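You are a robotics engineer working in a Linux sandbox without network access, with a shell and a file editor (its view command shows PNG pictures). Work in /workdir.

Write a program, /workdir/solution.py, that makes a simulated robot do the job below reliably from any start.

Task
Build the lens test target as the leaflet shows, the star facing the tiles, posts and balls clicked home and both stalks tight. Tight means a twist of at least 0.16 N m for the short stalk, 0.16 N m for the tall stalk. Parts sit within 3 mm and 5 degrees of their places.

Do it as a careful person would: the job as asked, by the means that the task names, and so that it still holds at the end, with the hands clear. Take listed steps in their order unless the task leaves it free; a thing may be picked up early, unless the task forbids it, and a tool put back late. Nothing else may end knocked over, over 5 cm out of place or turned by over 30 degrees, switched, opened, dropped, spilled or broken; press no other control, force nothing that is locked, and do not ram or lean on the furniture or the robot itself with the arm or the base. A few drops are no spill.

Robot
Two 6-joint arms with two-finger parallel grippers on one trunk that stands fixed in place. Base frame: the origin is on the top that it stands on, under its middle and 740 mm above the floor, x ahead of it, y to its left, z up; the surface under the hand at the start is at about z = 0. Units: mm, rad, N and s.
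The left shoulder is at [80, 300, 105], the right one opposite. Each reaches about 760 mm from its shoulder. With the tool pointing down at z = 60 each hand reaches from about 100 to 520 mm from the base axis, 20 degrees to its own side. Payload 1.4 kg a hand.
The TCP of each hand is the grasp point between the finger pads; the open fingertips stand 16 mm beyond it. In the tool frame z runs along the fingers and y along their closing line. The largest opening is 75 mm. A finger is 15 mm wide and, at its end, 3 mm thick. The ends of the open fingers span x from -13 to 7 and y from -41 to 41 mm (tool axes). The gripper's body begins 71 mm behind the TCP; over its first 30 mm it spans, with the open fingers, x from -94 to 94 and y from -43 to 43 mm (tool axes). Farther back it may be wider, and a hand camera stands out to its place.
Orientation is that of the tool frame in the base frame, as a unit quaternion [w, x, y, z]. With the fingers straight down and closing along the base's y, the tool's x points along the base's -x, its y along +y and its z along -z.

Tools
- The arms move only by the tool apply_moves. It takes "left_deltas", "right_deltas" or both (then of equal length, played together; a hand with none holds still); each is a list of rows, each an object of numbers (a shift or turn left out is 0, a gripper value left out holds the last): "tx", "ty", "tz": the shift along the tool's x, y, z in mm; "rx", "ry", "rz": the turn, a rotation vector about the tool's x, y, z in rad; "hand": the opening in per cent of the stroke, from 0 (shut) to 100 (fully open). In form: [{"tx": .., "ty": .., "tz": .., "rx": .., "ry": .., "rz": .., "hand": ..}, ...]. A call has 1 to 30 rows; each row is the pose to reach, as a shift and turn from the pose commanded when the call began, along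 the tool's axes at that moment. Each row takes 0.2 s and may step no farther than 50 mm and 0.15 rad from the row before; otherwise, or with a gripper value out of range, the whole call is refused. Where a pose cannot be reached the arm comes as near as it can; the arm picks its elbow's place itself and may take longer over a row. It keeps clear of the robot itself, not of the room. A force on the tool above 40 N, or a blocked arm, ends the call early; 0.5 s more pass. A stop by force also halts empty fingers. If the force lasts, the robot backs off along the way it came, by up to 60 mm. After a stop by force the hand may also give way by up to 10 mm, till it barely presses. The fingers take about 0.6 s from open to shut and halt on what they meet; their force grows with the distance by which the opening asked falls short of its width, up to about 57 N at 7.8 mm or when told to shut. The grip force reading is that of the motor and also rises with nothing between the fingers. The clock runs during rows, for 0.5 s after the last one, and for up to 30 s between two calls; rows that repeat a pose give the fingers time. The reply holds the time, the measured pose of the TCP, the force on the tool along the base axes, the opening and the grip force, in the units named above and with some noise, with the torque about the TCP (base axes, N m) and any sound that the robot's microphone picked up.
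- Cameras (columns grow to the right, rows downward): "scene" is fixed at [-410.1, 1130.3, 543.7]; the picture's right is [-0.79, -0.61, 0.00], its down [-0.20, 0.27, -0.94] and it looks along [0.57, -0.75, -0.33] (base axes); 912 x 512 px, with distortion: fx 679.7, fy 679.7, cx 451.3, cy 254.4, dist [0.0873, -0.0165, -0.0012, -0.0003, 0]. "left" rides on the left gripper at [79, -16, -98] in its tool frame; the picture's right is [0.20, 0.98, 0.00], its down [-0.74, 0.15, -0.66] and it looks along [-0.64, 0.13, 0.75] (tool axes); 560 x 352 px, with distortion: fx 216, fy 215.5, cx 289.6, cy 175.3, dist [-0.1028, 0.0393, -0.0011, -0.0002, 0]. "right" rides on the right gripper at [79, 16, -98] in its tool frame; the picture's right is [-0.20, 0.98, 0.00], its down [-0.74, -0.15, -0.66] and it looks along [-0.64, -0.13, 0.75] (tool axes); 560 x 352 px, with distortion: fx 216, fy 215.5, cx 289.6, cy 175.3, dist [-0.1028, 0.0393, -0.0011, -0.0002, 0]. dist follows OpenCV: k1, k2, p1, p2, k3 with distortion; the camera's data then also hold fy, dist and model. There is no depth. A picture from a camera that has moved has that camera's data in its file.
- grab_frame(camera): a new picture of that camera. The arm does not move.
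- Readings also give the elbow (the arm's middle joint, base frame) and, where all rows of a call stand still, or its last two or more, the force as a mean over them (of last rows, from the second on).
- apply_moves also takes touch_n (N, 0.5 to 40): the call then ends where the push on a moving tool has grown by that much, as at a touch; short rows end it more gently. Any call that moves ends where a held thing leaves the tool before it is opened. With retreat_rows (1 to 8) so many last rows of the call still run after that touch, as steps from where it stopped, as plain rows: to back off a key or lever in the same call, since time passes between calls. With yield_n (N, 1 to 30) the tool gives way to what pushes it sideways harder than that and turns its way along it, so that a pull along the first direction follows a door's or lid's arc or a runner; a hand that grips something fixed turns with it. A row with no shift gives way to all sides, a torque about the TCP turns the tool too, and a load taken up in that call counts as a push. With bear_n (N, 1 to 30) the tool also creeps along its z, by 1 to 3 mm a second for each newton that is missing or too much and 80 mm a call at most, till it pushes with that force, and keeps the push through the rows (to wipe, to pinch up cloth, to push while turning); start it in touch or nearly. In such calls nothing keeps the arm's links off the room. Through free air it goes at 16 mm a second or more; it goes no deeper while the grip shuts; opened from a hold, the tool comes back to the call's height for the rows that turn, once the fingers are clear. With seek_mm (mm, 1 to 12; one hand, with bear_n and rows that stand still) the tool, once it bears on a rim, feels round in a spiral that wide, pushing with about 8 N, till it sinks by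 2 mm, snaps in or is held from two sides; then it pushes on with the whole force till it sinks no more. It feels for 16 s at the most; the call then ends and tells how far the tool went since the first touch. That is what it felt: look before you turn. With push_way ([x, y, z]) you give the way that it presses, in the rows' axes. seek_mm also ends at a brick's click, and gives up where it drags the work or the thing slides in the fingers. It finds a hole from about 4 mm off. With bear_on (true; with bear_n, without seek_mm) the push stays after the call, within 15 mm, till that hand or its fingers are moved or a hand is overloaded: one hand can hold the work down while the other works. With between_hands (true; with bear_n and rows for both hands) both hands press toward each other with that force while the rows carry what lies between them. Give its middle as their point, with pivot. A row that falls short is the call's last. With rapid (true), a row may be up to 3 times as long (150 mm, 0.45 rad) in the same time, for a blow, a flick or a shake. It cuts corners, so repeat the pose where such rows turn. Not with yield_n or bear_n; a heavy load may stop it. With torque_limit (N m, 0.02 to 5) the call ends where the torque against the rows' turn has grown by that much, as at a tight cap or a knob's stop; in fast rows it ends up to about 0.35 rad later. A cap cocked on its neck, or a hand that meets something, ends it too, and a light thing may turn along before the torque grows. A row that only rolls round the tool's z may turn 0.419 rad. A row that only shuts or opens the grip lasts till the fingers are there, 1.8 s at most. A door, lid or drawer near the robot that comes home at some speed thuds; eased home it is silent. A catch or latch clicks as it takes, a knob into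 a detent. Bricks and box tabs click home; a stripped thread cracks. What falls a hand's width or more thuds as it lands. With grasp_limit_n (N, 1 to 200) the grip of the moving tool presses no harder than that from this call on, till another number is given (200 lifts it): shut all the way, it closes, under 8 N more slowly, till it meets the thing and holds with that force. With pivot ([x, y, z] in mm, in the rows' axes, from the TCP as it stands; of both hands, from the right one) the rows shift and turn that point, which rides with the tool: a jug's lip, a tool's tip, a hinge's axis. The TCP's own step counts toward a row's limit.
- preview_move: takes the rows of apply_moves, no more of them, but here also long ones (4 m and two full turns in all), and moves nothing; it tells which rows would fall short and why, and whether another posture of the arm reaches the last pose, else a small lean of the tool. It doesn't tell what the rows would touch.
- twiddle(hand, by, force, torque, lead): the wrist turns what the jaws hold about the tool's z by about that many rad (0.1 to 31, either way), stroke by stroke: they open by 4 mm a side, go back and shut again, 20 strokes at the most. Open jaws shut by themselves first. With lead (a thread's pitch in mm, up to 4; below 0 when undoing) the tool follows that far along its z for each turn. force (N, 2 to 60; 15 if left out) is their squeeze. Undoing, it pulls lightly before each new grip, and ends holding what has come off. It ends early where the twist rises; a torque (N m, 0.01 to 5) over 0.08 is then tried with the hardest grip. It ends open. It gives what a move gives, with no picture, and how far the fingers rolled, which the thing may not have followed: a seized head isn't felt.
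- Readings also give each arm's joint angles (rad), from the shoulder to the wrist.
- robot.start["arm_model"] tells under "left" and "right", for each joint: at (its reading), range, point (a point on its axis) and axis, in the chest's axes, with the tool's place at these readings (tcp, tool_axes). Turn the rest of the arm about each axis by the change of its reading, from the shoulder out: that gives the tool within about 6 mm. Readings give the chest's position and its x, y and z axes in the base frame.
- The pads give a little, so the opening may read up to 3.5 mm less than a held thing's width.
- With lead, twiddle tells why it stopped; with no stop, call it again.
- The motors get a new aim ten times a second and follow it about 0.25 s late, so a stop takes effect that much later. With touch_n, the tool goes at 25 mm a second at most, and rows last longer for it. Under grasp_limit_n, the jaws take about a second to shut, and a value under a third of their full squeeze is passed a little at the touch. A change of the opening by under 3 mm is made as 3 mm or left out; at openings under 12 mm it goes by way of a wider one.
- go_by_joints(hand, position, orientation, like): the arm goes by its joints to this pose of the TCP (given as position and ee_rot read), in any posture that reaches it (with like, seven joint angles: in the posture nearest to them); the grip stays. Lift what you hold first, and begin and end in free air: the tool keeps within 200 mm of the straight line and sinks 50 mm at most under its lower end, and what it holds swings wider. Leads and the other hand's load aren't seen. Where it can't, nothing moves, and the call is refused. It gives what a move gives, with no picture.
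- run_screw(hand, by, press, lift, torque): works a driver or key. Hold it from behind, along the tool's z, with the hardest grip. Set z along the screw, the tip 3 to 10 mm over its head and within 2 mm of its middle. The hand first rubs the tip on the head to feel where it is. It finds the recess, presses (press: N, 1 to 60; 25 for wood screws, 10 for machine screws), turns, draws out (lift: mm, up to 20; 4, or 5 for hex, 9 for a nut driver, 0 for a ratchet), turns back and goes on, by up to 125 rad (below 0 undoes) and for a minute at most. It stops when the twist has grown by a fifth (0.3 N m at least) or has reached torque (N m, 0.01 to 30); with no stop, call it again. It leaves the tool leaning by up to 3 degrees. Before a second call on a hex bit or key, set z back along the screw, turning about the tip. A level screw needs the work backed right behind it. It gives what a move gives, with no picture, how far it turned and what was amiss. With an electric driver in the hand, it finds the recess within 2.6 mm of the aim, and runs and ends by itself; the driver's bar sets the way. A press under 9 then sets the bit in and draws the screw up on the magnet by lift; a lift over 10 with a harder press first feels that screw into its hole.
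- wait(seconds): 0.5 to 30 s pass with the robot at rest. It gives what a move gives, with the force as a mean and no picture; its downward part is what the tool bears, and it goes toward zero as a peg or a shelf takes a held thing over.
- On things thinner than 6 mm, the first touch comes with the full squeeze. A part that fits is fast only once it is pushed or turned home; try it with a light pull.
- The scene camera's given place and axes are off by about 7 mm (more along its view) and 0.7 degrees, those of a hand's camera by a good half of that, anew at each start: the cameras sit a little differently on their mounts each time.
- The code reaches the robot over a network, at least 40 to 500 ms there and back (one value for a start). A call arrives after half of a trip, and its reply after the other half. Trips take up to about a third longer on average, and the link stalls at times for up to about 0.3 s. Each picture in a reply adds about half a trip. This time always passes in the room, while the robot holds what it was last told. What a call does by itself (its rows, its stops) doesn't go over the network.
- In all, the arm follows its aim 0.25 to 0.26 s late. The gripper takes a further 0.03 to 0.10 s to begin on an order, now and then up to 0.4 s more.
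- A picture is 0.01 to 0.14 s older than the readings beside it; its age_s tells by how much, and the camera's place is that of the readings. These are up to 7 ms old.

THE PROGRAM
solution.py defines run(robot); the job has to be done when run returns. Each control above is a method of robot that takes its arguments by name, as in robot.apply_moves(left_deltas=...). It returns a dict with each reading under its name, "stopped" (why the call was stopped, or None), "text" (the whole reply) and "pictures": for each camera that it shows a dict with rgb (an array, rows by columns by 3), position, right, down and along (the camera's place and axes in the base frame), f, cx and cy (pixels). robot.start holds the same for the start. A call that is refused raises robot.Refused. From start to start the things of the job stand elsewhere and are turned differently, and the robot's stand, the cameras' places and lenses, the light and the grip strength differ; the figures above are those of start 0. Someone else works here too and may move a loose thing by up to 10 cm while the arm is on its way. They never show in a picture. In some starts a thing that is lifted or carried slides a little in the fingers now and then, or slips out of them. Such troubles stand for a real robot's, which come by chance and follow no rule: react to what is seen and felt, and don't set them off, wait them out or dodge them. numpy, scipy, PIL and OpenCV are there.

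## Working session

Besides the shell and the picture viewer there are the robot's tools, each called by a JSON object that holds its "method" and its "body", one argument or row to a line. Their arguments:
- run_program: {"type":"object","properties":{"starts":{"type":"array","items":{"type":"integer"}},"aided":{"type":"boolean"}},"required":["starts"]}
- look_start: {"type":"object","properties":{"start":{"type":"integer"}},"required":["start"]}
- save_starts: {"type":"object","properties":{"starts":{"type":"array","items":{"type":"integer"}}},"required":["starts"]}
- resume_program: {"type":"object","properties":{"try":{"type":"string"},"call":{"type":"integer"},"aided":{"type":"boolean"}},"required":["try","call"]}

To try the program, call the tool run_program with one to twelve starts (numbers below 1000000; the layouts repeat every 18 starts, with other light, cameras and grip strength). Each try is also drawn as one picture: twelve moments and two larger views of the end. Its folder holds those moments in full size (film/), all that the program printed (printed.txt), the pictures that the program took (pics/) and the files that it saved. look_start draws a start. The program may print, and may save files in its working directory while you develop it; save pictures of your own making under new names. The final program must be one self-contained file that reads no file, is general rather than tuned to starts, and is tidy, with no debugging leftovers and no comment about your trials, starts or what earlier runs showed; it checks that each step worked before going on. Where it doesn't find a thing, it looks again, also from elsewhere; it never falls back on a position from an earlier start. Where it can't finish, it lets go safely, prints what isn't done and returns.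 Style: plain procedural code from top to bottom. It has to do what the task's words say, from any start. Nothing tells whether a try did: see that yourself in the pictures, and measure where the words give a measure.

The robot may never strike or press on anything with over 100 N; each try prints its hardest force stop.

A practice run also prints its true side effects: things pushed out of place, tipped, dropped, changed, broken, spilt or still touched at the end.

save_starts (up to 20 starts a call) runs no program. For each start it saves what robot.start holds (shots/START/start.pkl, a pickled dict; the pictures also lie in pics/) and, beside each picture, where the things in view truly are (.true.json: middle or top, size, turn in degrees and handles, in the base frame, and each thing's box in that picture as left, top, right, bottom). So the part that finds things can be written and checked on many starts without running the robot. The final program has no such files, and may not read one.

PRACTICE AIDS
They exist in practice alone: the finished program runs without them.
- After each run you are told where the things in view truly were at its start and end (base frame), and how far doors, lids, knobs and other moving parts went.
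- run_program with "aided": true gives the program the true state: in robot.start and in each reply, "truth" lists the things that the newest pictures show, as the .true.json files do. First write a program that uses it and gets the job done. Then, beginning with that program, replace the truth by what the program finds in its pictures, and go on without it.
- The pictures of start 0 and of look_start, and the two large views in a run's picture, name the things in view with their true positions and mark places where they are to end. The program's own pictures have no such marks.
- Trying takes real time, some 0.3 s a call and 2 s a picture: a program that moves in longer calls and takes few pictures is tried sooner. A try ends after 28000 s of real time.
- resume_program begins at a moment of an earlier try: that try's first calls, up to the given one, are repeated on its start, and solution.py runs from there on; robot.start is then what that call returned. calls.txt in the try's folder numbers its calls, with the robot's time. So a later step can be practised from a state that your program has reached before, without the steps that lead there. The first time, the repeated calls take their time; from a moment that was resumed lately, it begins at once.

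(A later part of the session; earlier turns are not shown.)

View /tmp/a.png

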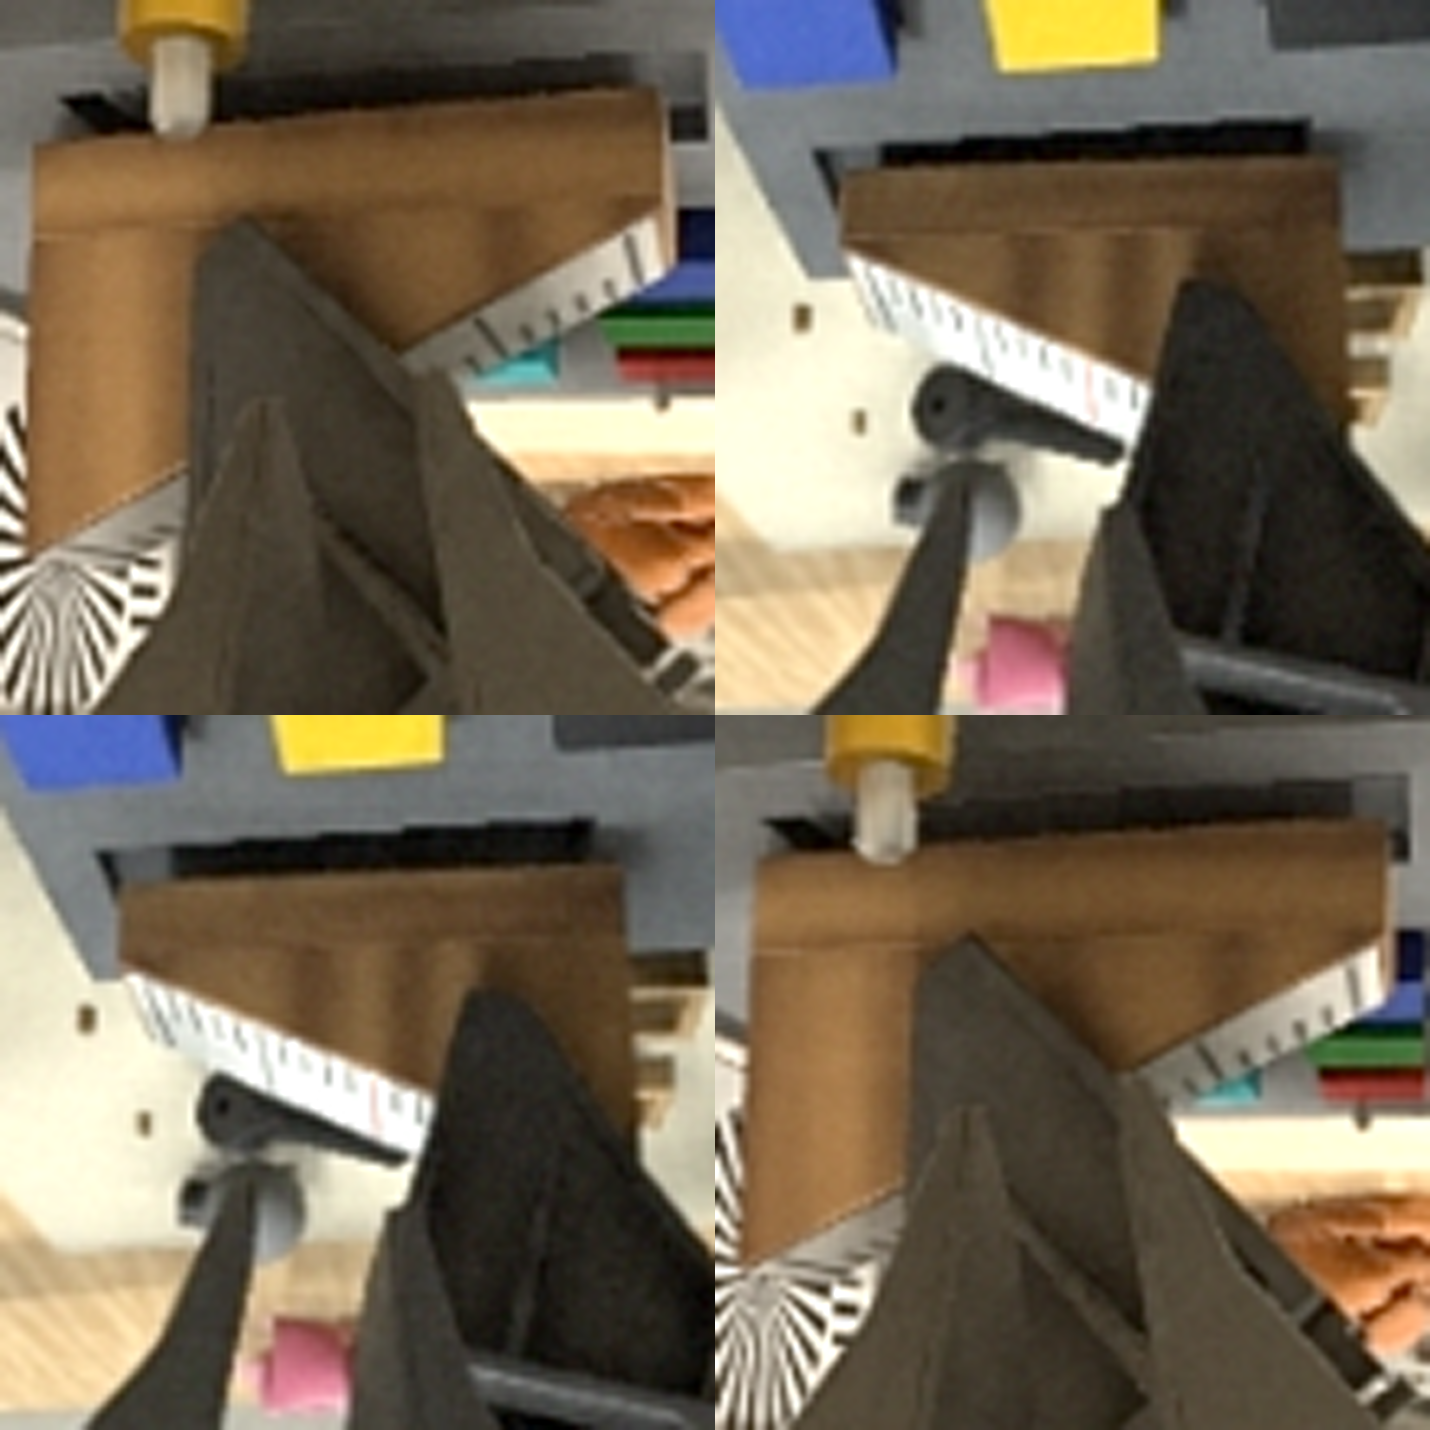

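```bash
cd /workdir; wc -l src/*; ls dev; ls runs | tail -20; cat src/10_geometry.py src/20_solids.py src/30_shapes.py src/32_parts.py
```

```text
   211 src/10_geometry.py
   140 src/20_solids.py
    34 src/30_shapes.py
    91 src/32_parts.py
   138 src/40_vision.py
    25 src/50_calibration.py
   106 src/55_clearance.py
   192 src/60_motion.py
    94 src/70_survey.py
   133 src/72_base.py
   140 src/74_search.py
    83 src/76_find.py
   220 src/80_plan.py
    54 src/82_hold.py
    78 src/84_take.py
   223 src/86_put.py
    82 src/90_run.py
  2044 total
__pycache__
an0.py
ba.py
build.py
cal0.py
cal1.py
cal2.py
cb.py
cfg.json
col0.py
col1.py
d0.py
d1.py
d2.py
d3.py
d4.py
d5.py
ed.py
ex.py
fake.py
fing0.py
fing1.py
fing2.py
fix1.py
fr0.py
fr1.py
fs.py
geo.py
intr0.py
kin0.py
kp0.py
matplotlibless.py
mos.py
p0.py
p1.py
p2.py
p3.py
p4.py
parts1.py
plate0.py
plate1.py
rampfit.py
rp.py
show.py
sm.py
sol.py
st0.py
st1.py
st2.py
st3.py
surv0.py
sv.py
t_common.py
t_fric.py
t_full.py
t_parts.py
t_press.py
t_stalk.py
t_stud.py
t_survey.py
t_tiles.py
top.py
tr.sh
v0.py
viz.py
011_start5
012_start5
013_start0
013_start1
014_start5
015_start5
016_start5
017_start5
018_start5
019_start5
020_start5
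021_start5
022_start5
023_start5
024_start5
025_start5
026_start18
026_start19
026_start20
026_start22
"""Builds the lens test target: tiles, posts, star chart, rail, ramp, stalks and balls, in the leaflet's order.

Poses are 4x4 matrices, lengths are in mm and angles in rad. The hand cameras fit edge models of the
parts; the target base serves as the gauge against which the soft arms' readings are corrected.
"""
import contextlib
import functools
import itertools
from types import SimpleNamespace as Record

import cv2
import numpy as np
from scipy.spatial import ConvexHull
from scipy.spatial.distance import cdist
from scipy.spatial.transform import Rotation

DEG = np.pi / 180
EX, EY, EZ = np.eye(3)
SIDE = {"left": 1, "right": -1}
OTHER = {"left": "right", "right": "left"}


class Failed(Exception):
    """A step did not work; the text says why."""


class NoWay(Failed):
    """An arm has no clear way to a pose, and has not moved."""


# ---------------------------------------------------------------- poses

def unit(v):
    return v / (np.linalg.norm(v, axis=-1, keepdims=True) + 1e-12)


def turn(rotvec):
    """Rotation matrices of rotation vectors."""
    rotvec = np.asarray(rotvec, float)
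    return Rotation.from_rotvec(rotvec.reshape(-1, 3)).as_matrix().reshape(rotvec.shape[:-1] + (3, 3))


def pose(place=(0, 0, 0), rot=np.eye(3)):
    place = np.asarray(place, float)
    out = np.zeros(np.broadcast_shapes(place.shape[:-1], rot.shape[:-2]) + (4, 4))
    out[..., :3, :3], out[..., :3, 3], out[..., 3, 3] = rot, place, 1
    return out


def spin(axis, angle):
    """Poses turned about an axis through the origin."""
    return pose(rot=turn(np.multiply.outer(angle, axis)))


def inverse(at):
    rot = np.swapaxes(at[..., :3, :3], -1, -2)
    return pose(-(rot @ at[..., :3, 3:])[..., 0], rot)


def carry(at, points):
    """Points given in the frame of a pose, in the outer frame."""
    points = np.asarray(points, float)
    shift = at[..., :3, 3] if points.ndim == 1 else at[..., None, :3, 3]
    return points @ np.swapaxes(at[..., :3, :3], -1, -2) + shift


def nudge(at, step):
    """A pose shifted by step[:3] and turned about its own origin by step[3:], both in outer axes."""
    step = np.asarray(step, float)
    return pose(at[..., :3, 3] + step[..., :3], turn(step[..., 3:]) @ at[..., :3, :3])


def gap(goal, at):
    """The step that nudges one pose onto another."""
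    rot = goal[..., :3, :3] @ np.swapaxes(at[..., :3, :3], -1, -2)
    rotvec = Rotation.from_matrix(rot.reshape(-1, 3, 3)).as_rotvec().reshape(rot.shape[:-2] + (3,))
    return np.concatenate([goal[..., :3, 3] - at[..., :3, 3], rotvec], -1)


def shifted(at, shift):
    return pose(shift) @ at


def swing(start, end):
    """The smallest rotation that takes one direction to another."""
    axis = np.cross(unit(start), unit(end))
    angle = np.arctan2(np.linalg.norm(axis, axis=-1), (unit(start) * unit(end)).sum(-1))
    return turn(unit(axis) * angle[..., None])


def heading(at):
    return np.arctan2(at[1, 0], at[0, 0])


def tilt(at):
    return np.arccos(np.clip(at[..., 2, 2], -1, 1))


# ---------------------------------------------------------------- arm kinematics

JOINT_LOW = np.array([-2.58, -1.535, 0.035, -1.535, -1.535, -2.059])
JOINT_HIGH = np.array([2.58, 2.059, 3.054, 1.535, 1.535, 2.059])
WRIST_TO_TCP = np.array([44.0, 0.0, 166.3])
DOWN = np.diag([-1.0, 1.0, -1.0])


def arm_foot(hand):
    return np.array([60.0, 300.0 * SIDE[hand], 0.0])


def arm_chain(hand, joints):
    """Tool pose, and a point and the axis of each joint."""
    yaw, pitch = joints[..., :1], np.cumsum(joints[..., 1:4], -1)[..., None]
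    out, across = np.cos(yaw) * EX + np.sin(yaw) * EY, np.cos(yaw) * EY - np.sin(yaw) * EX
    along = np.sin(pitch) * out[..., None, :] + np.cos(pitch) * EZ
    above = np.sin(pitch) * EZ - np.cos(pitch) * out[..., None, :]
    foot = arm_foot(hand) + 105 * EZ + 0 * out
    shoulder = foot + 20 * out
    elbow = shoulder + 264 * along[..., 0, :]
    knuckle = elbow + 245 * along[..., 1, :] + 60 * above[..., 1, :]
    wrist = knuckle + 74 * along[..., 2, :]
    rot = np.stack([above[..., 2, :], across, -along[..., 2, :]], -1)
    rot = rot @ turn(joints[..., 4:5] * EX) @ turn(joints[..., 5:] * EZ) @ DOWN
    points = np.stack([foot, shoulder, elbow, knuckle, wrist, wrist], -2)
    axes = np.stack([EZ + 0 * out, across, across, across, above[..., 2, :], -rot[..., 2]], -2)
    return pose(wrist + rot @ WRIST_TO_TCP, rot), points, axes


def arm_solve(hand, tool):
    """Joints for tool poses, and how far they keep from their ends (below 0: out of reach)."""
    wrist = carry(tool, -WRIST_TO_TCP) - arm_foot(hand) - 105 * EZ
    yaw = np.arctan2(wrist[..., 1], wrist[..., 0])
    rot = turn(-yaw[..., None] * EZ) @ tool[..., :3, :3] @ DOWN
    pitch = np.arctan2(rot[..., 0, 2], rot[..., 2, 2])
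    out = np.hypot(wrist[..., 0], wrist[..., 1]) - 20 + 74 * np.sin(pitch)
    up = wrist[..., 2] + 74 * np.cos(pitch)
    fore = np.hypot(245, 60)
    stretch = (out ** 2 + up ** 2 - 264 ** 2 - fore ** 2) / (2 * 264 * fore)
    bend = np.arccos(np.clip(stretch, -1, 1))
    shoulder = np.arctan2(out, up) - np.arctan2(fore * np.sin(bend), 264 + fore * np.cos(bend))
    elbow = bend + np.arctan2(60, 245)
    joints = np.stack([yaw, shoulder, elbow, (pitch - shoulder - elbow) % (2 * np.pi) - np.pi,
                       np.arcsin(np.clip(-rot[..., 1, 2], -1, 1)), np.arctan2(rot[..., 1, 0], rot[..., 1, 1])], -1)
    margin = np.minimum(joints - JOINT_LOW, JOINT_HIGH - joints).min(-1)
    return joints, np.minimum(margin, np.minimum(0.4 * (bend - 0.3), 0.5 * (1.35 - np.abs(joints[..., 4]))))


def read_joints(hand, reply):
    angle, side = reply[hand + "_joint angles"], SIDE[hand]
    coarse = np.array([-side * angle[0], angle[1], angle[3], angle[4], side * (angle[5] - np.pi / 2), side * angle[6]])
    tool = arm_chain(hand, coarse)[0]
    tool[:3, 3] = reply[hand + "_position"]
    fine = arm_solve(hand, tool)[0]
    return fine if np.abs(fine - coarse).max() < 0.01 else coarse


# The readings' errors: offset of the arm's foot (6), of the joints (6) and of the gripper (6),
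# sag of each joint under its load (6) and play of the first joint (1).
FAULT_SPREAD = np.r_[8, 8, 3, np.array([0.5, 1, 1, 1, 0.8, 0.8, 2, 2, 2.5]) * DEG, 1.5, 1.5, 1.5,
                     np.array([0.4, 0.4, 0.4, 0.01, 0.1, 0.15, 0.6, 0.7, 0.01, 0.12]) * DEG]


def joint_loads(hand, joints):
    """Rough gravity torques on the joints in N m."""
    tool, points, axes = arm_chain(hand, joints)
    centres = np.concatenate([(points[..., 1:4, :] + points[..., 2:5, :]) / 2,
                              carry(tool, [[-44, 0, -160], [-30, 0, -90]])], -2)
    weights = np.triu(np.ones((6, 5)), -1) * np.array([1.5, 1.0, 0.45, 0.4, 0.7]) * 9.81e-3
    lever = weights @ centres - weights.sum(1)[:, None] * points
    return (np.cross(lever, -EZ) * axes).sum(-1)


def joint_faults(arm, joints, play):
    return arm.fault[6:12] + arm.fault[18:24] * joint_loads(arm.name, joints) + arm.fault[24] * play * np.eye(6)[0]


def mounts(arm):
    """The corrections of the arm's foot (outer frame) and of its gripper (tool frame)."""
    foot = pose(arm_foot(arm.name))
    return nudge(foot, arm.fault[:6]) @ inverse(foot), nudge(np.eye(4), arm.fault[12:18])


def true_tool(arm, joints, play=0.0):
    """Where the tool truly is at these joint readings."""
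    foot, gripper = mounts(arm)
    return foot @ arm_chain(arm.name, joints + joint_faults(arm, joints, play))[0] @ gripper


def joints_for(arm, tool, play=0.0):
    """The joint readings that truly give these tool poses, and their margin."""
    foot, gripper = mounts(arm)
    joints, margin = arm_solve(arm.name, inverse(foot) @ tool @ inverse(gripper))
    joints = joints - joint_faults(arm, joints, play)
    return joints, np.minimum(margin, np.minimum(joints - JOINT_LOW, JOINT_HIGH - joints).min(-1))


def fault_slopes(arm, joints, play, point):
    """How the true pose at a point on the hand changes with each of the faults."""
    tool, points, axes = arm_chain(arm.name, joints + joint_faults(arm, joints, play))

    def hinge(origin, axis):
        return np.hstack([np.cross(axis, point - origin), axis])

    def slide(axis):
        return np.hstack([axis, 0 * axis])

    own, rows = tool[:3, :3].T, hinge(points, axes)
    return np.vstack([slide(np.eye(3)), hinge(arm_foot(arm.name), np.eye(3)), rows, slide(own), hinge(tool[:3, 3], own),
                      rows * joint_loads(arm.name, joints)[:, None], rows[:1] * play]).T


# ---------------------------------------------------------------- solids and their edges

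def edge_points(start, end, first, second, sharp, spacing):
    """Rows of point, direction, the two faces' normals and sharpness along an edge."""
    length = np.linalg.norm(end - start)
    count = max(1, int(round(length / spacing)))
    inset = min(0.5, (1.0 + 0.5 * spacing) / length) if count > 1 else 0.5
    points = start + np.linspace(inset, 1 - inset, count)[:, None] * (end - start)
    return np.hstack([points, np.tile(np.r_[unit(np.cross(first, second)), first, second, sharp], (count, 1))])


def solid(corners, bevel=0.0, spacing=2.5, shade=0, colour=None):
    """A convex solid: the hull of the corners, grown by the bevel's radius.

    Edge points lie spacing apart (None: it has none). shade is 1 where the picture is known to be brighter
    beyond its outline."""
    corners = np.asarray(corners, float)
    hull = ConvexHull(corners)
    planes, face = np.unique(hull.equations.round(5) + 0.0, axis=0, return_inverse=True)
    edges = [np.zeros((0, 13))]
    for i, j in itertools.product(range(len(face)), range(3)) if spacing else ():
        first, second = planes[face[i], :3], planes[face[hull.neighbors[i, j]], :3]
        if face[i] < face[hull.neighbors[i, j]] and first @ second < 0.99999:
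            start, end = corners[np.delete(hull.simplices[i], j)]
            edges.append(edge_points(start, end, first, second, first @ second < 0.6, spacing))
    return Record(planes=planes - [0, 0, 0, bevel], edges=np.vstack(edges), bevel=bevel, shade=shade, colour=colour,
                  corners=corners, low=corners.min(0) - bevel, high=corners.max(0) + bevel, ball=False)


def block(x, y, z, bevel=0.0, **more):
    return solid(list(itertools.product(*[(low + bevel, high - bevel) for low, high in (x, y, z)])), bevel, **more)


def prism(section, half_width, **more):
    """A solid with the same section in x and z all along y."""
    return solid([(x, y, z) for y in (-half_width, half_width) for x, z in section], **more)


def ring(radius, z, centre=(0, 0), count=32):
    angle = np.arange(count) * 2 * np.pi / count
    return np.c_[centre[0] + radius * np.cos(angle), centre[1] + radius * np.sin(angle), np.full(count, z)]


def drum(profile, centre=(0, 0), bevel=0.0, **more):
    """A turned solid about z from pairs of height and radius."""
    heights = np.clip([z for z, _ in profile], profile[0][0] + bevel, profile[-1][0] - bevel)
    count = 32 if profile[0][1] > 5 else 16
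    return solid(np.vstack([ring(radius - bevel, z, centre, count) for z, (_, radius) in zip(heights, profile)]), bevel, **more)


def globe(centre, radius, colour=None):
    return Record(planes=None, edges=np.zeros((0, 13)), bevel=radius, shade=0, colour=colour,
                  corners=centre[None], low=centre - radius, high=centre + radius, ball=True)


def moved(piece, shift):
    """A copy of a solid that lies a shift away."""
    planes = None if piece.ball else np.c_[piece.planes[:, :3], piece.planes[:, 3] - piece.planes[:, :3] @ shift]
    return Record(**dict(vars(piece), planes=planes, edges=piece.edges + np.r_[shift, np.zeros(10)], corners=piece.corners + shift,
                         low=piece.low + shift, high=piece.high + shift))


def rim(corners, depth, spacing=4.0, shade=-1):
    """The edge of a hollow in a face; the corners run anticlockwise."""
    corners = np.asarray(corners, float)
    normal = unit(np.cross(corners[1] - corners[0], corners[2] - corners[1]))
    edges = [edge_points(a, b, normal, unit(np.cross(normal, b - a)), 1, spacing) for a, b in zip(corners, np.roll(corners, -1, 0))]
    return Record(edges=np.vstack(edges), bevel=0.0, shade=shade, depth=depth)


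def label(corners):
    """The edge of a bright patch on a face, which shows from all sides."""
    return rim(corners, 1000, 3, 1)


def oblong(x, y, z, length, width):
    return np.array([[x + i * length / 2, y + j * width / 2, z] for i, j in ((1, -1), (1, 1), (-1, 1), (-1, -1))])


def shape(solids, rims=(), round_z=False, silhouette=False):
    """A rigid thing made of solids. round_z: it looks the same however it is turned about its z.
    silhouette: only its outermost edges show."""
    pieces = list(solids) + list(rims)
    counts = [len(piece.edges) for piece in pieces]
    edges = np.vstack([piece.edges for piece in pieces])
    low, high = np.min([s.low for s in solids], 0), np.max([s.high for s in solids], 0)
    return Record(solids=list(solids), rims=list(rims), point=edges[:, :3], way=edges[:, 3:6], first=edges[:, 6:9], second=edges[:, 9:12],
                  sharp=edges[:, 12] > 0, bevel=np.repeat([piece.bevel for piece in pieces], counts),
                  shade=np.repeat([piece.shade for piece in pieces], counts),
                  depth=np.repeat([getattr(piece, "depth", 0.0) for piece in pieces], counts),
                  low=low, high=high, centre=(low + high) / 2, radius=np.linalg.norm(high - low) / 2,
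                  round_z=round_z, silhouette=silhouette)


def outline(form, eye, focal):
    """The edges of a shape that face an eye in its own frame: points, directions, shades, and which are its contour."""
    sight = eye - form.point
    distance = np.linalg.norm(sight, axis=1)
    sight = sight / distance[:, None]
    first, second = (form.first * sight).sum(1), (form.second * sight).sum(1)
    contour = (first > 0) != (second > 0)
    keep = contour | ((np.minimum(first, second) > 0.15) & form.sharp)
    wall = second * form.depth * focal / distance
    keep = np.where(form.depth > 0, (first > 0.1) & ((wall < -0.4) | (wall > 1.8)), keep)
    way = (form.way * np.where(first > 0, 1, -1)[:, None])[keep]
    outward = np.where(contour[keep, None], unit(np.cross(way, sight[keep])), unit(form.first + form.second)[keep])
    shade = np.where(contour | (form.depth > 0), form.shade, 0)
    parts = [(form.point[keep] + form.bevel[keep, None] * outward, way, shade[keep], contour[keep])]
    for ball in form.solids:
        if ball.ball:
            sight = eye - ball.corners[0]
            sine = min(ball.bevel / np.linalg.norm(sight), 0.99)
            radial = ring(1, 0, count=56) @ swing(EZ, sight + 1e-6).T
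            points = ball.corners[0] + ball.bevel * (radial * np.sqrt(1 - sine ** 2) + unit(sight) * sine)
            parts.append((points, np.cross(unit(sight), radial), np.zeros(56), np.ones(56, bool)))
    return [np.concatenate(column) for column in zip(*parts)]


def screened(form, eye, points, grow):
    """Which points a shape, grown by so much, hides from an eye; all in the shape's frame."""
    rays = points - eye
    lengths = (rays * rays).sum(1)

    def passes(centre, radius):
        nearest = eye + rays * np.clip(rays @ (centre - eye) / lengths, 0, 1)[:, None]
        return ((nearest - centre) ** 2).sum(1) < radius ** 2

    hidden = np.zeros(len(points), bool)
    near = np.flatnonzero(passes(form.centre, form.radius + abs(grow)))
    for piece in form.solids if len(near) else ():
        if piece.ball:
            hidden |= passes(piece.corners[0], piece.bevel + grow)
            continue
        slope = rays[near] @ piece.planes[:, :3].T
        cut = (grow - piece.planes[:, 3] - piece.planes[:, :3] @ eye) / np.where(np.abs(slope) < 1e-9, 1e-9, slope)
        enter, leave = np.where(slope <= -1e-9, cut, 0).max(1), np.where(slope > -1e-9, cut, 1).min(1)
        hidden[near] |= np.maximum(enter, 0) < np.minimum(leave, 1)
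    return hidden




# ---------------------------------------------------------------- the gripper

def camera_mount(hand):
    side = SIDE[hand]
    along = unit(np.array([-0.643, 0.1335 * side, 0.7542]))
    right = unit(np.cross(along, EZ))
    return pose([78.6, -16.3 * side, -98], np.array([right, np.cross(along, right), along]).T)


BLADE = [(6, -0.2, 15), (6, 2.7, 15), (-7.4, -0.2, 13.9), (-7.4, 2.7, 13.9), (6, -0.2, -11.8), (6, 7.5, -11.8),
         (6, 3.3, -61.9), (6, 7.5, -61.9), (-74.4, 3.7, -61.9), (-74.4, 7.7, -61.9)]
WEDGE = [(6, 7.5, -11.8), (6, 5.5, -11.8), (-14, 1.8, -11.8), (6, 25.2, -54.1), (-50, 24.2, -54.1)]


@functools.lru_cache(maxsize=None)
def fingers_at(hand, tenths):
    solids = [block((-85, -5), (-45, 45), (-90, -70), spacing=None)]
    for side in (1, -1):
        carriage = side == SIDE[hand]
        z, y = (-64, 22.5) if carriage else (-61.9, 25.1)
        pieces = [BLADE, WEDGE + [(6, y, z), (6, 4.3, z), (-62, 3.8, z), (-62, 25.1, z)]]
        if carriage:
            pieces.append(list(itertools.product((6.5, -40), (-35.4, y), (z, -70))))
        solids += [solid((np.array(corners) + tenths / 20 * EY) * [1, side, 1], shade=1) for corners in pieces]
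    for piece in solids:
        piece.edges[:, 12] = 0
    return shape(solids, silhouette=True)


def fingers(hand, width):
    """The fingers' shape in the tool frame at an opening."""
    return fingers_at(hand, round(10 * width))


# ---------------------------------------------------------------- the parts and their seats on the base

BASE_TOP, MAT_TOP, POCKET = 28.0, 8.0, 6.0
TILE_ROWS = (("black", "grey", "white"), ("yellow", "purple", "teal"), ("blue", "green", "red"))
TILE_PLACES = {colour: (18 - 46 * row, 46 * column - 46) for row, colours in enumerate(TILE_ROWS)
               for column, colour in enumerate(colours)}
SOCKETS = {"right": (80, -85), "left": (80, 85)}
STUDS = {"short": (-68, 112.6), "tall": (5, 112.6)}
STALK_HEIGHTS = {"short": 45.0, "tall": 80.0}
RAMP_PLACE = (-35, -114)
FOOT_WIDTH, THREAD_LEAD_IN, TIGHT = 25.6, 6.5, 0.16
SOCKET_HEIGHT, STUD_HEIGHT, POST_HEIGHT, BALL_MIDDLE = 12.0, 10.0, 118.0, 26.4

# Mean and spread of brightness, redness, blueness and roughness (see tints).
COLOURS = {
    "mat": ((0, 0, 0, 0), (0.35, 0.025, 0.03, 0.03)),
    "table": ((-0.1, 0.14, -0.19, 0), (0.35, 0.035, 0.045, 0.03)),
    "white": ((0.18, -0.04, 0.11, 0.02), (0.2, 0.04, 0.05, 0.06)),
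    "grey": ((-0.45, -0.04, 0.13, 0.02), (0.25, 0.04, 0.06, 0.05)),
    "black": ((-1.4, -0.02, 0.09, 0.08), (0.45, 0.08, 0.13, 0.12)),
    "yellow": ((-0.15, 0.13, -1.4, 0.02), (0.4, 0.08, 0.35, 0.08)),
    "purple": ((-0.9, 0.62, 0.82, 0.04), (0.4, 0.2, 0.25, 0.1)),
    "teal": ((-0.25, -1.15, 0.19, 0.03), (0.4, 0.35, 0.15, 0.1)),
    "blue": ((-0.85, -0.33, 0.85, 0.04), (0.4, 0.18, 0.25, 0.1)),
    "green": ((-0.35, -0.78, -0.53, 0.03), (0.4, 0.25, 0.2, 0.1)),
    "red": ((-1.1, 1.08, 0.05, 0.04), (0.4, 0.25, 0.18, 0.1)),
    "orange": ((-0.45, 0.59, -0.55, 0.03), (0.35, 0.1, 0.2, 0.08)),
    "walnut": ((-0.85, 0.28, -0.35, 0.03), (0.35, 0.08, 0.12, 0.06)),
    "brass": ((-0.5, 0.23, -0.95, 0.08), (0.45, 0.08, 0.3, 0.08)),
    "steel": ((-0.5, 0, 0.02, 0.06), (0.3, 0.04, 0.05, 0.06)),
    "mirror": ((-0.38, 0.01, 0.03, 0.11), (0.35, 0.06, 0.1, 0.04)),
    "scale": ((0.12, -0.03, 0.09, 0.07), (0.35, 0.05, 0.07, 0.08)),
    "print": ((-0.35, -0.02, 0.08, 0.09), (0.3, 0.03, 0.04, 0.07)),
}

BASE = shape([block((-100, 100), (-150, 150), (-16.3, 0), 0.4, spacing=6, shade=1)]
             + [block((x - 12.3, x + 12.3), (y - 14.4, y + 14.4), (0, SOCKET_HEIGHT), 0.5, spacing=4) for x, y in SOCKETS.values()]
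             + [drum([(0, 2.9), (STUD_HEIGHT, 2.9)], place) for place in STUDS.values()],
             [rim(oblong(x, y, 0, 29.4, 29.4), POCKET) for x, y in TILE_PLACES.values()]
             + [rim(oblong(*RAMP_PLACE, 0, 101.3, 37.3), POCKET)]
             + [rim(oblong(x, y, SOCKET_HEIGHT, 16.9, 21), SOCKET_HEIGHT) for x, y in SOCKETS.values()])
MAT = shape([block((-185, 135), (-420, 420), (-BASE_TOP, MAT_TOP - BASE_TOP), spacing=8)])
LEAFLET = shape([solid([(x + 0.28 * z, y, z - BASE_TOP) for x in (143, 260) for y in (-205, 205) for z in (0, 285)], spacing=500)])
# Other things may lie on the table beyond the ends of the mat.
OUTSKIRTS = shape([block((-200, 400), y, (-BASE_TOP, 60), spacing=5000) for y in ((-1200, -570), (570, 1200))])
TABLE = shape([block((-2000, 2000), (-2000, 2000), (-500, 0), spacing=5000)])
HOLDER_PLACES = {"right post": (40, -265), "left post": (40, -200), "star chart": (102, -270)}
HOLDERS = shape([block((x - a, x + a), (y - b, y + b), (MAT.high[2], MAT.high[2] + height), 0.4)
                 for (x, y), (a, b, height) in zip(HOLDER_PLACES.values(), [(14, 15.5, 11.5)] * 2 + [(7.5, 87.5, 14)])])

TILES = {colour: shape([block((-13.95, 13.95), (-13.95, 13.95), (0, 17.9), 0.8, colour=colour)]) for colour in TILE_PLACES}
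POST = shape([block(x, (-9.9, 9.9), (0, POST_HEIGHT), 0.4, spacing=4, colour="steel") for x in ((2.65, 8), (-8, -2.65))]
             + [block((-3, 3), (-4.8, 4.8), (0, POST_HEIGHT - 0.1), spacing=8, colour="steel"),
                drum([(POST_HEIGHT - 1, 3), (129.3, 3), (130.8, 1.8)])])
CHART = shape([block((-2, 2), (-79, 79), (0, 102), 0.4, spacing=3, colour="print")])
RAIL = shape([block((-10, 10), (-100, 100), (0, 12), 0.5, spacing=3, colour="orange")],
             [rim(ring(3.7, 12, (0, y), 16), 12) for y in (-85, 85)])
RAMP = shape([prism([(-50, 0), (50, 0), (50, 67.8), (-50, 12.3)], 17.9, spacing=3),
              prism([(-30, 0), (50, 0), (50, 42)], 17.8, spacing=None, colour="walnut"),
              prism([(-49, 12.3), (-42, 9), (49, 58), (49, 66.8)], 15, spacing=None, colour="scale")])
STALKS = {kind: shape([drum([(0, 12.8), (14, 12.8)], bevel=0.5, colour=colour), drum([(13, 6.45), (top, 6.45)], colour=colour),
                       drum([(top - 1, 3), (top + 7.7, 3), (top + 8.9, 2)])], round_z=True)
          for (kind, top), colour in zip(STALK_HEIGHTS.items(), ("brass", "black"))}
BALLS = {colour: shape([globe(BALL_MIDDLE * EZ, 18.95, colour), drum([(0, 9), (14, 9)], colour="black")], round_z=True)
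         for colour in ("mirror", "grey")}


def new_part(kind, name, form, seat, rests, turns):
    """seat: its pose on the base. rests: the tilts (rotation vectors in degrees) in which it can lie.
    turns: in how many ways about z it fits its seat."""
    return Record(kind=kind, name=name, form=form, seat=pose(seat), rests=pose(rot=turn(np.array(rests) * DEG)), turns=turns,
                  at=None, last=None, plan=None, placed=False)


def new_parts():
    """The parts in the order of the leaflet."""
    upright, over_x, over_y = (0, 0, 0), (90, 0, 0), (0, 90, 0)
    parts = [new_part("tile", colour + " tile", TILES[colour], (x, y, -POCKET), [upright, over_x], 4)
             for colour, (x, y) in TILE_PLACES.items()]
    parts += [new_part("post", side + " post", POST, (x, y, 0), [upright, over_x, over_y], 2) for side, (x, y) in SOCKETS.items()]
    x = SOCKETS["left"][0]
    parts += [new_part("chart", "star chart", CHART, (x, 0, SOCKET_HEIGHT), [upright], 1),
              new_part("rail", "rail", RAIL, (x, 0, POST_HEIGHT), [upright, over_y], 2),
              new_part("ramp", "ramp", RAMP, (*RAMP_PLACE, -POCKET), [upright, over_x, (-90, 0, 0)], 1)]
    parts += [new_part("stalk", kind + " stalk", STALKS[kind], (x, y, 0), [upright, (0, lying, 0)], 24)
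              for (kind, (x, y)), lying in zip(STUDS.items(), (101.5, 95.5))]
    parts += [new_part("ball", colour + " ball", BALLS[colour], (*STUDS[kind], STALK_HEIGHTS[kind]), [(0, 77, 0), upright], 24)
              for colour, kind in zip(BALLS, STUDS)]
    return parts
```

```bash
cd /workdir; cat src/40_vision.py src/50_calibration.py
```

```text
# ---------------------------------------------------------------- fitting shapes to pictures

def make_view(picture):
    axes = np.array([picture["right"], picture["down"], picture["along"]]).T
    return Record(rgb=np.asarray(picture["rgb"], np.uint8), at=pose(picture["position"], Rotation.from_matrix(axes).as_matrix()),
                  lens=np.array([picture["f"], picture.get("fy", picture["f"]), picture["cx"], picture["cy"]], float),
                  bend=np.asarray(picture.get("dist", np.zeros(5)), float), screens=[])


def pixels(view, flat):
    """Pixels of points on the camera's plane at distance 1."""
    k1, k2, p1, p2, k3 = view.bend
    x, y = flat[..., 0], flat[..., 1]
    square = x * x + y * y
    gain = 1 + square * (k1 + square * (k2 + square * k3)) + 2 * (p1 * y + p2 * x)
    return np.stack([x * gain + p2 * square, y * gain + p1 * square], -1) * view.lens[:2] + view.lens[2:]


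def project(view, points, border=4):
    """Pixels of points, and which of them lie in the picture."""
    local = (points - view.at[:3, 3]) @ view.at[:3, :3]
    flat = np.clip(local[..., :2] / np.maximum(local[..., 2:], 1), -2, 2)
    spots = pixels(view, flat)
    size = np.array(view.rgb.shape[1::-1])
    return spots, (local[..., 2] > 15) & ((spots > border) & (spots < size - 1 - border)).all(-1)


def read_at(image, spots):
    """An image's values at any array of pixels."""
    flat = spots.reshape(-1, 2).astype(np.float32)
    padded = np.resize(flat, (len(flat) // 1024 + 1, 1024, 2)) if len(flat) else np.zeros((1, 1, 2), np.float32)
    values = cv2.remap(image, padded, None, cv2.INTER_LINEAR, borderMode=cv2.BORDER_REPLICATE)
    return values.reshape((-1,) + image.shape[2:])[:len(flat)].reshape(spots.shape[:-1] + image.shape[2:]).astype(np.float32)


def unscreened(view, points, screens, grow=1.0):
    """Which points the camera sees past the screens (pairs of shape and pose)."""
    seen = np.ones(len(points), bool)
    for form, at in screens if len(points) else ():
        back = inverse(at)
        seen &= ~screened(form, carry(back, view.at[:3, 3]), carry(back, points), grow)
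    return seen


def seen_edges(view, form, at, screens=()):
    """The edge points of a shape that a view should show, in the shape's frame."""
    eye = carry(inverse(at), view.at[:3, 3])
    points, ways, shades, contour = outline(form, eye, view.lens[0])
    keep = np.flatnonzero(project(view, carry(at, points))[1])
    if len(form.solids) > 1 and len(keep):
        keep = keep[~screened(form, eye, eye + (points[keep] - eye) * (3 if form.silhouette else 1), -0.25)]
    keep = keep[unscreened(view, carry(at, points[keep]), view.screens + list(screens))]
    return points[keep], ways[keep], shades[keep], contour[keep]


def find_edges(view, points, ways, shades, reach):
    """Searches across each expected edge. Gives the normal of the plane through the camera and the edge found,
    scaled so that it measures pixels, and a weight for how clear that edge is."""
    rot, focal = view.at[:3, :3], view.lens[0]
    local, ways = (points - view.at[:3, 3]) @ rot, ways @ rot
    flat = local[:, :2] / local[:, 2:]
    along = unit(ways[:, :2] - flat * ways[:, 2:])
    across = np.c_[-along[:, 1], along[:, 0]]
    offsets = np.arange(-reach - 1.5, reach + 1.51, 0.5)
    grid = across[:, None, None] * offsets[:, None, None] + along[:, None, None] * np.array([-1.2, 0, 1.2])[:, None]
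    profile = read_at(view.rgb, pixels(view, flat[:, None, None] + grid / focal)).mean(2)
    slope = (profile[:, 4:] + profile[:, 3:-1] - profile[:, 1:-3] - profile[:, :-4]) / 2
    strength = np.where(shades[:, None] != 0, np.maximum(slope.mean(2) * shades[:, None], 0), np.sqrt((slope ** 2).mean(2)))
    middle, offsets = strength[:, 1:-1], offsets[3:-3]
    merit = ((middle >= strength[:, :-2]) & (middle > strength[:, 2:])) * np.sqrt(middle) * np.exp(-(offsets / reach) ** 2 / 1.3)
    best, index = merit.argmax(1), np.arange(len(points))
    before, peak, after = (strength[index, best + k] for k in range(3))
    found = offsets[best] + np.clip(0.25 * (before - after) / np.minimum(before - 2 * peak + after, -1e-6), -0.5, 0.5)
    normals = np.c_[across, -(across * flat).sum(1) - found / focal] * focal / local[:, 2:]
    return normals @ rot.T, (merit.max(1) > 0) * np.clip((peak - 2.5) / 7, 0, 1)


def belief(shift, angle):
    """The information of a pose known to so many mm and degrees along the outer axes."""
    return np.diag(1 / np.r_[np.ones(3) * shift, np.ones(3) * angle * DEG] ** 2)


def carried_over(lever):
    """Turns a small step of a pose into the step at a point that lies a lever away."""
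    return np.block([[np.eye(3), np.cross(lever, np.eye(3))], [np.zeros((3, 3)), np.eye(3)]])


EDGE_NOISE = 0.7


def fit_shape(form, at, views, reaches, prior, anchor=None, screens=(), slack=0.01):
    """Moves a shape until its edges meet those in the views, searching by each of the reaches (pixels) in turn.

    The prior ties its middle to the anchor (its first pose, if none is given); slack is how far each camera may lie off.
    The result holds the pose, the information won, the number of edge points in view and the share that was met."""
    anchor = at if anchor is None else anchor
    offsets = np.zeros((len(views), 3))
    result = Record(at=at, info=np.zeros((6, 6)), count=0, support=0.0)
    for reach in reaches:
        looks = []
        for view, offset in zip(views, offsets):
            points, ways, shades, _ = seen_edges(view, form, shifted(at, offset), screens)
            if len(points) > 3:
                normals, weights = find_edges(view, carry(at, points) + offset, ways @ at[:3, :3].T, shades, reach)
                looks.append((points, normals, normals @ view.at[:3, 3], weights, offset))
        if not looks:
            return result
        if form.round_z:
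            axis = np.r_[0, 0, 0, at[:3, 2]]
            anchor = pose(anchor[:3, 3], swing(at[:3, 2], anchor[:3, 2]) @ at[:3, :3])
        for _ in range(3):
            lever = carried_over(at[:3, :3] @ form.centre)
            tie = lever.T @ prior @ lever + (1e8 * np.outer(axis, axis) if form.round_z else 0)
            pull = lever.T @ prior @ gap(anchor @ pose(form.centre), at @ pose(form.centre))
            info, met, updates = 0, [], []
            for points, normals, levels, weights, offset in looks:
                levers = points @ at[:3, :3].T
                misses = ((levers + at[:3, 3] + offset) * normals).sum(1) - levels
                slopes = np.c_[normals, np.cross(levers, normals)]
                trusted = slopes.T * weights / (1 + (2.5 * misses / reach) ** 2) ** 2 / EDGE_NOISE ** 2
                own, push = trusted @ slopes, -trusted @ misses
                give = np.linalg.inv(own[:3, :3] + np.eye(3) / slack ** 2)
                free = give @ (push[:3] - offset / slack ** 2)
                info, pull = info + own - own[:, :3] @ give @ own[:3], pull + push - own[:, :3] @ free
                met.extend(weights * np.exp(-(misses / 0.9) ** 2))
                updates.append((offset, free, give @ own[:3]))
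            step = np.linalg.solve(info + tie, pull)
            at = nudge(at, step)
            for offset, free, coupling in updates:
                offset += free - coupling @ step
        result = Record(at=at, info=info, count=len(met), support=np.mean(met))
    return result


def fits(form, starts, views, reaches, prior, anchor=None, screens=()):
    """The best supported of the fits from several first poses."""
    results = [fit_shape(form, at, views, reaches, prior, anchor, screens) for at in starts]
    return max(results, key=lambda result: result.support)


# ---------------------------------------------------------------- calibrating the arms

def camera_pose(arm, joints, play):
    return true_tool(arm, joints, play) @ arm.mount


ARM_NOISE = np.linalg.inv(belief(0.4, 0.1))


def calibrate(arm):
    """Finds the faults of an arm's readings that best explain its sightings of the base."""
    for _ in range(3):
        info, pull = np.diag(FAULT_SPREAD ** -2.0), -arm.fault / FAULT_SPREAD ** 2
        for sight in arm.sightings:
            camera = camera_pose(arm, sight.joints, sight.play)
            miss = gap(sight.base, camera @ sight.seen)
            lever = carried_over(sight.base[:3, 3] - camera[:3, 3])
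            trust = np.linalg.inv(sight.noise + lever @ ARM_NOISE @ lever.T)
            trust = trust / (1 + miss @ trust @ miss / 40)
            slopes = fault_slopes(arm, sight.joints, sight.play, sight.base[:3, 3])
            info, pull = info + slopes.T @ trust @ slopes, pull + slopes.T @ trust @ miss
        arm.doubt = np.linalg.inv(info)
        arm.fault = arm.fault + arm.doubt @ pull
```

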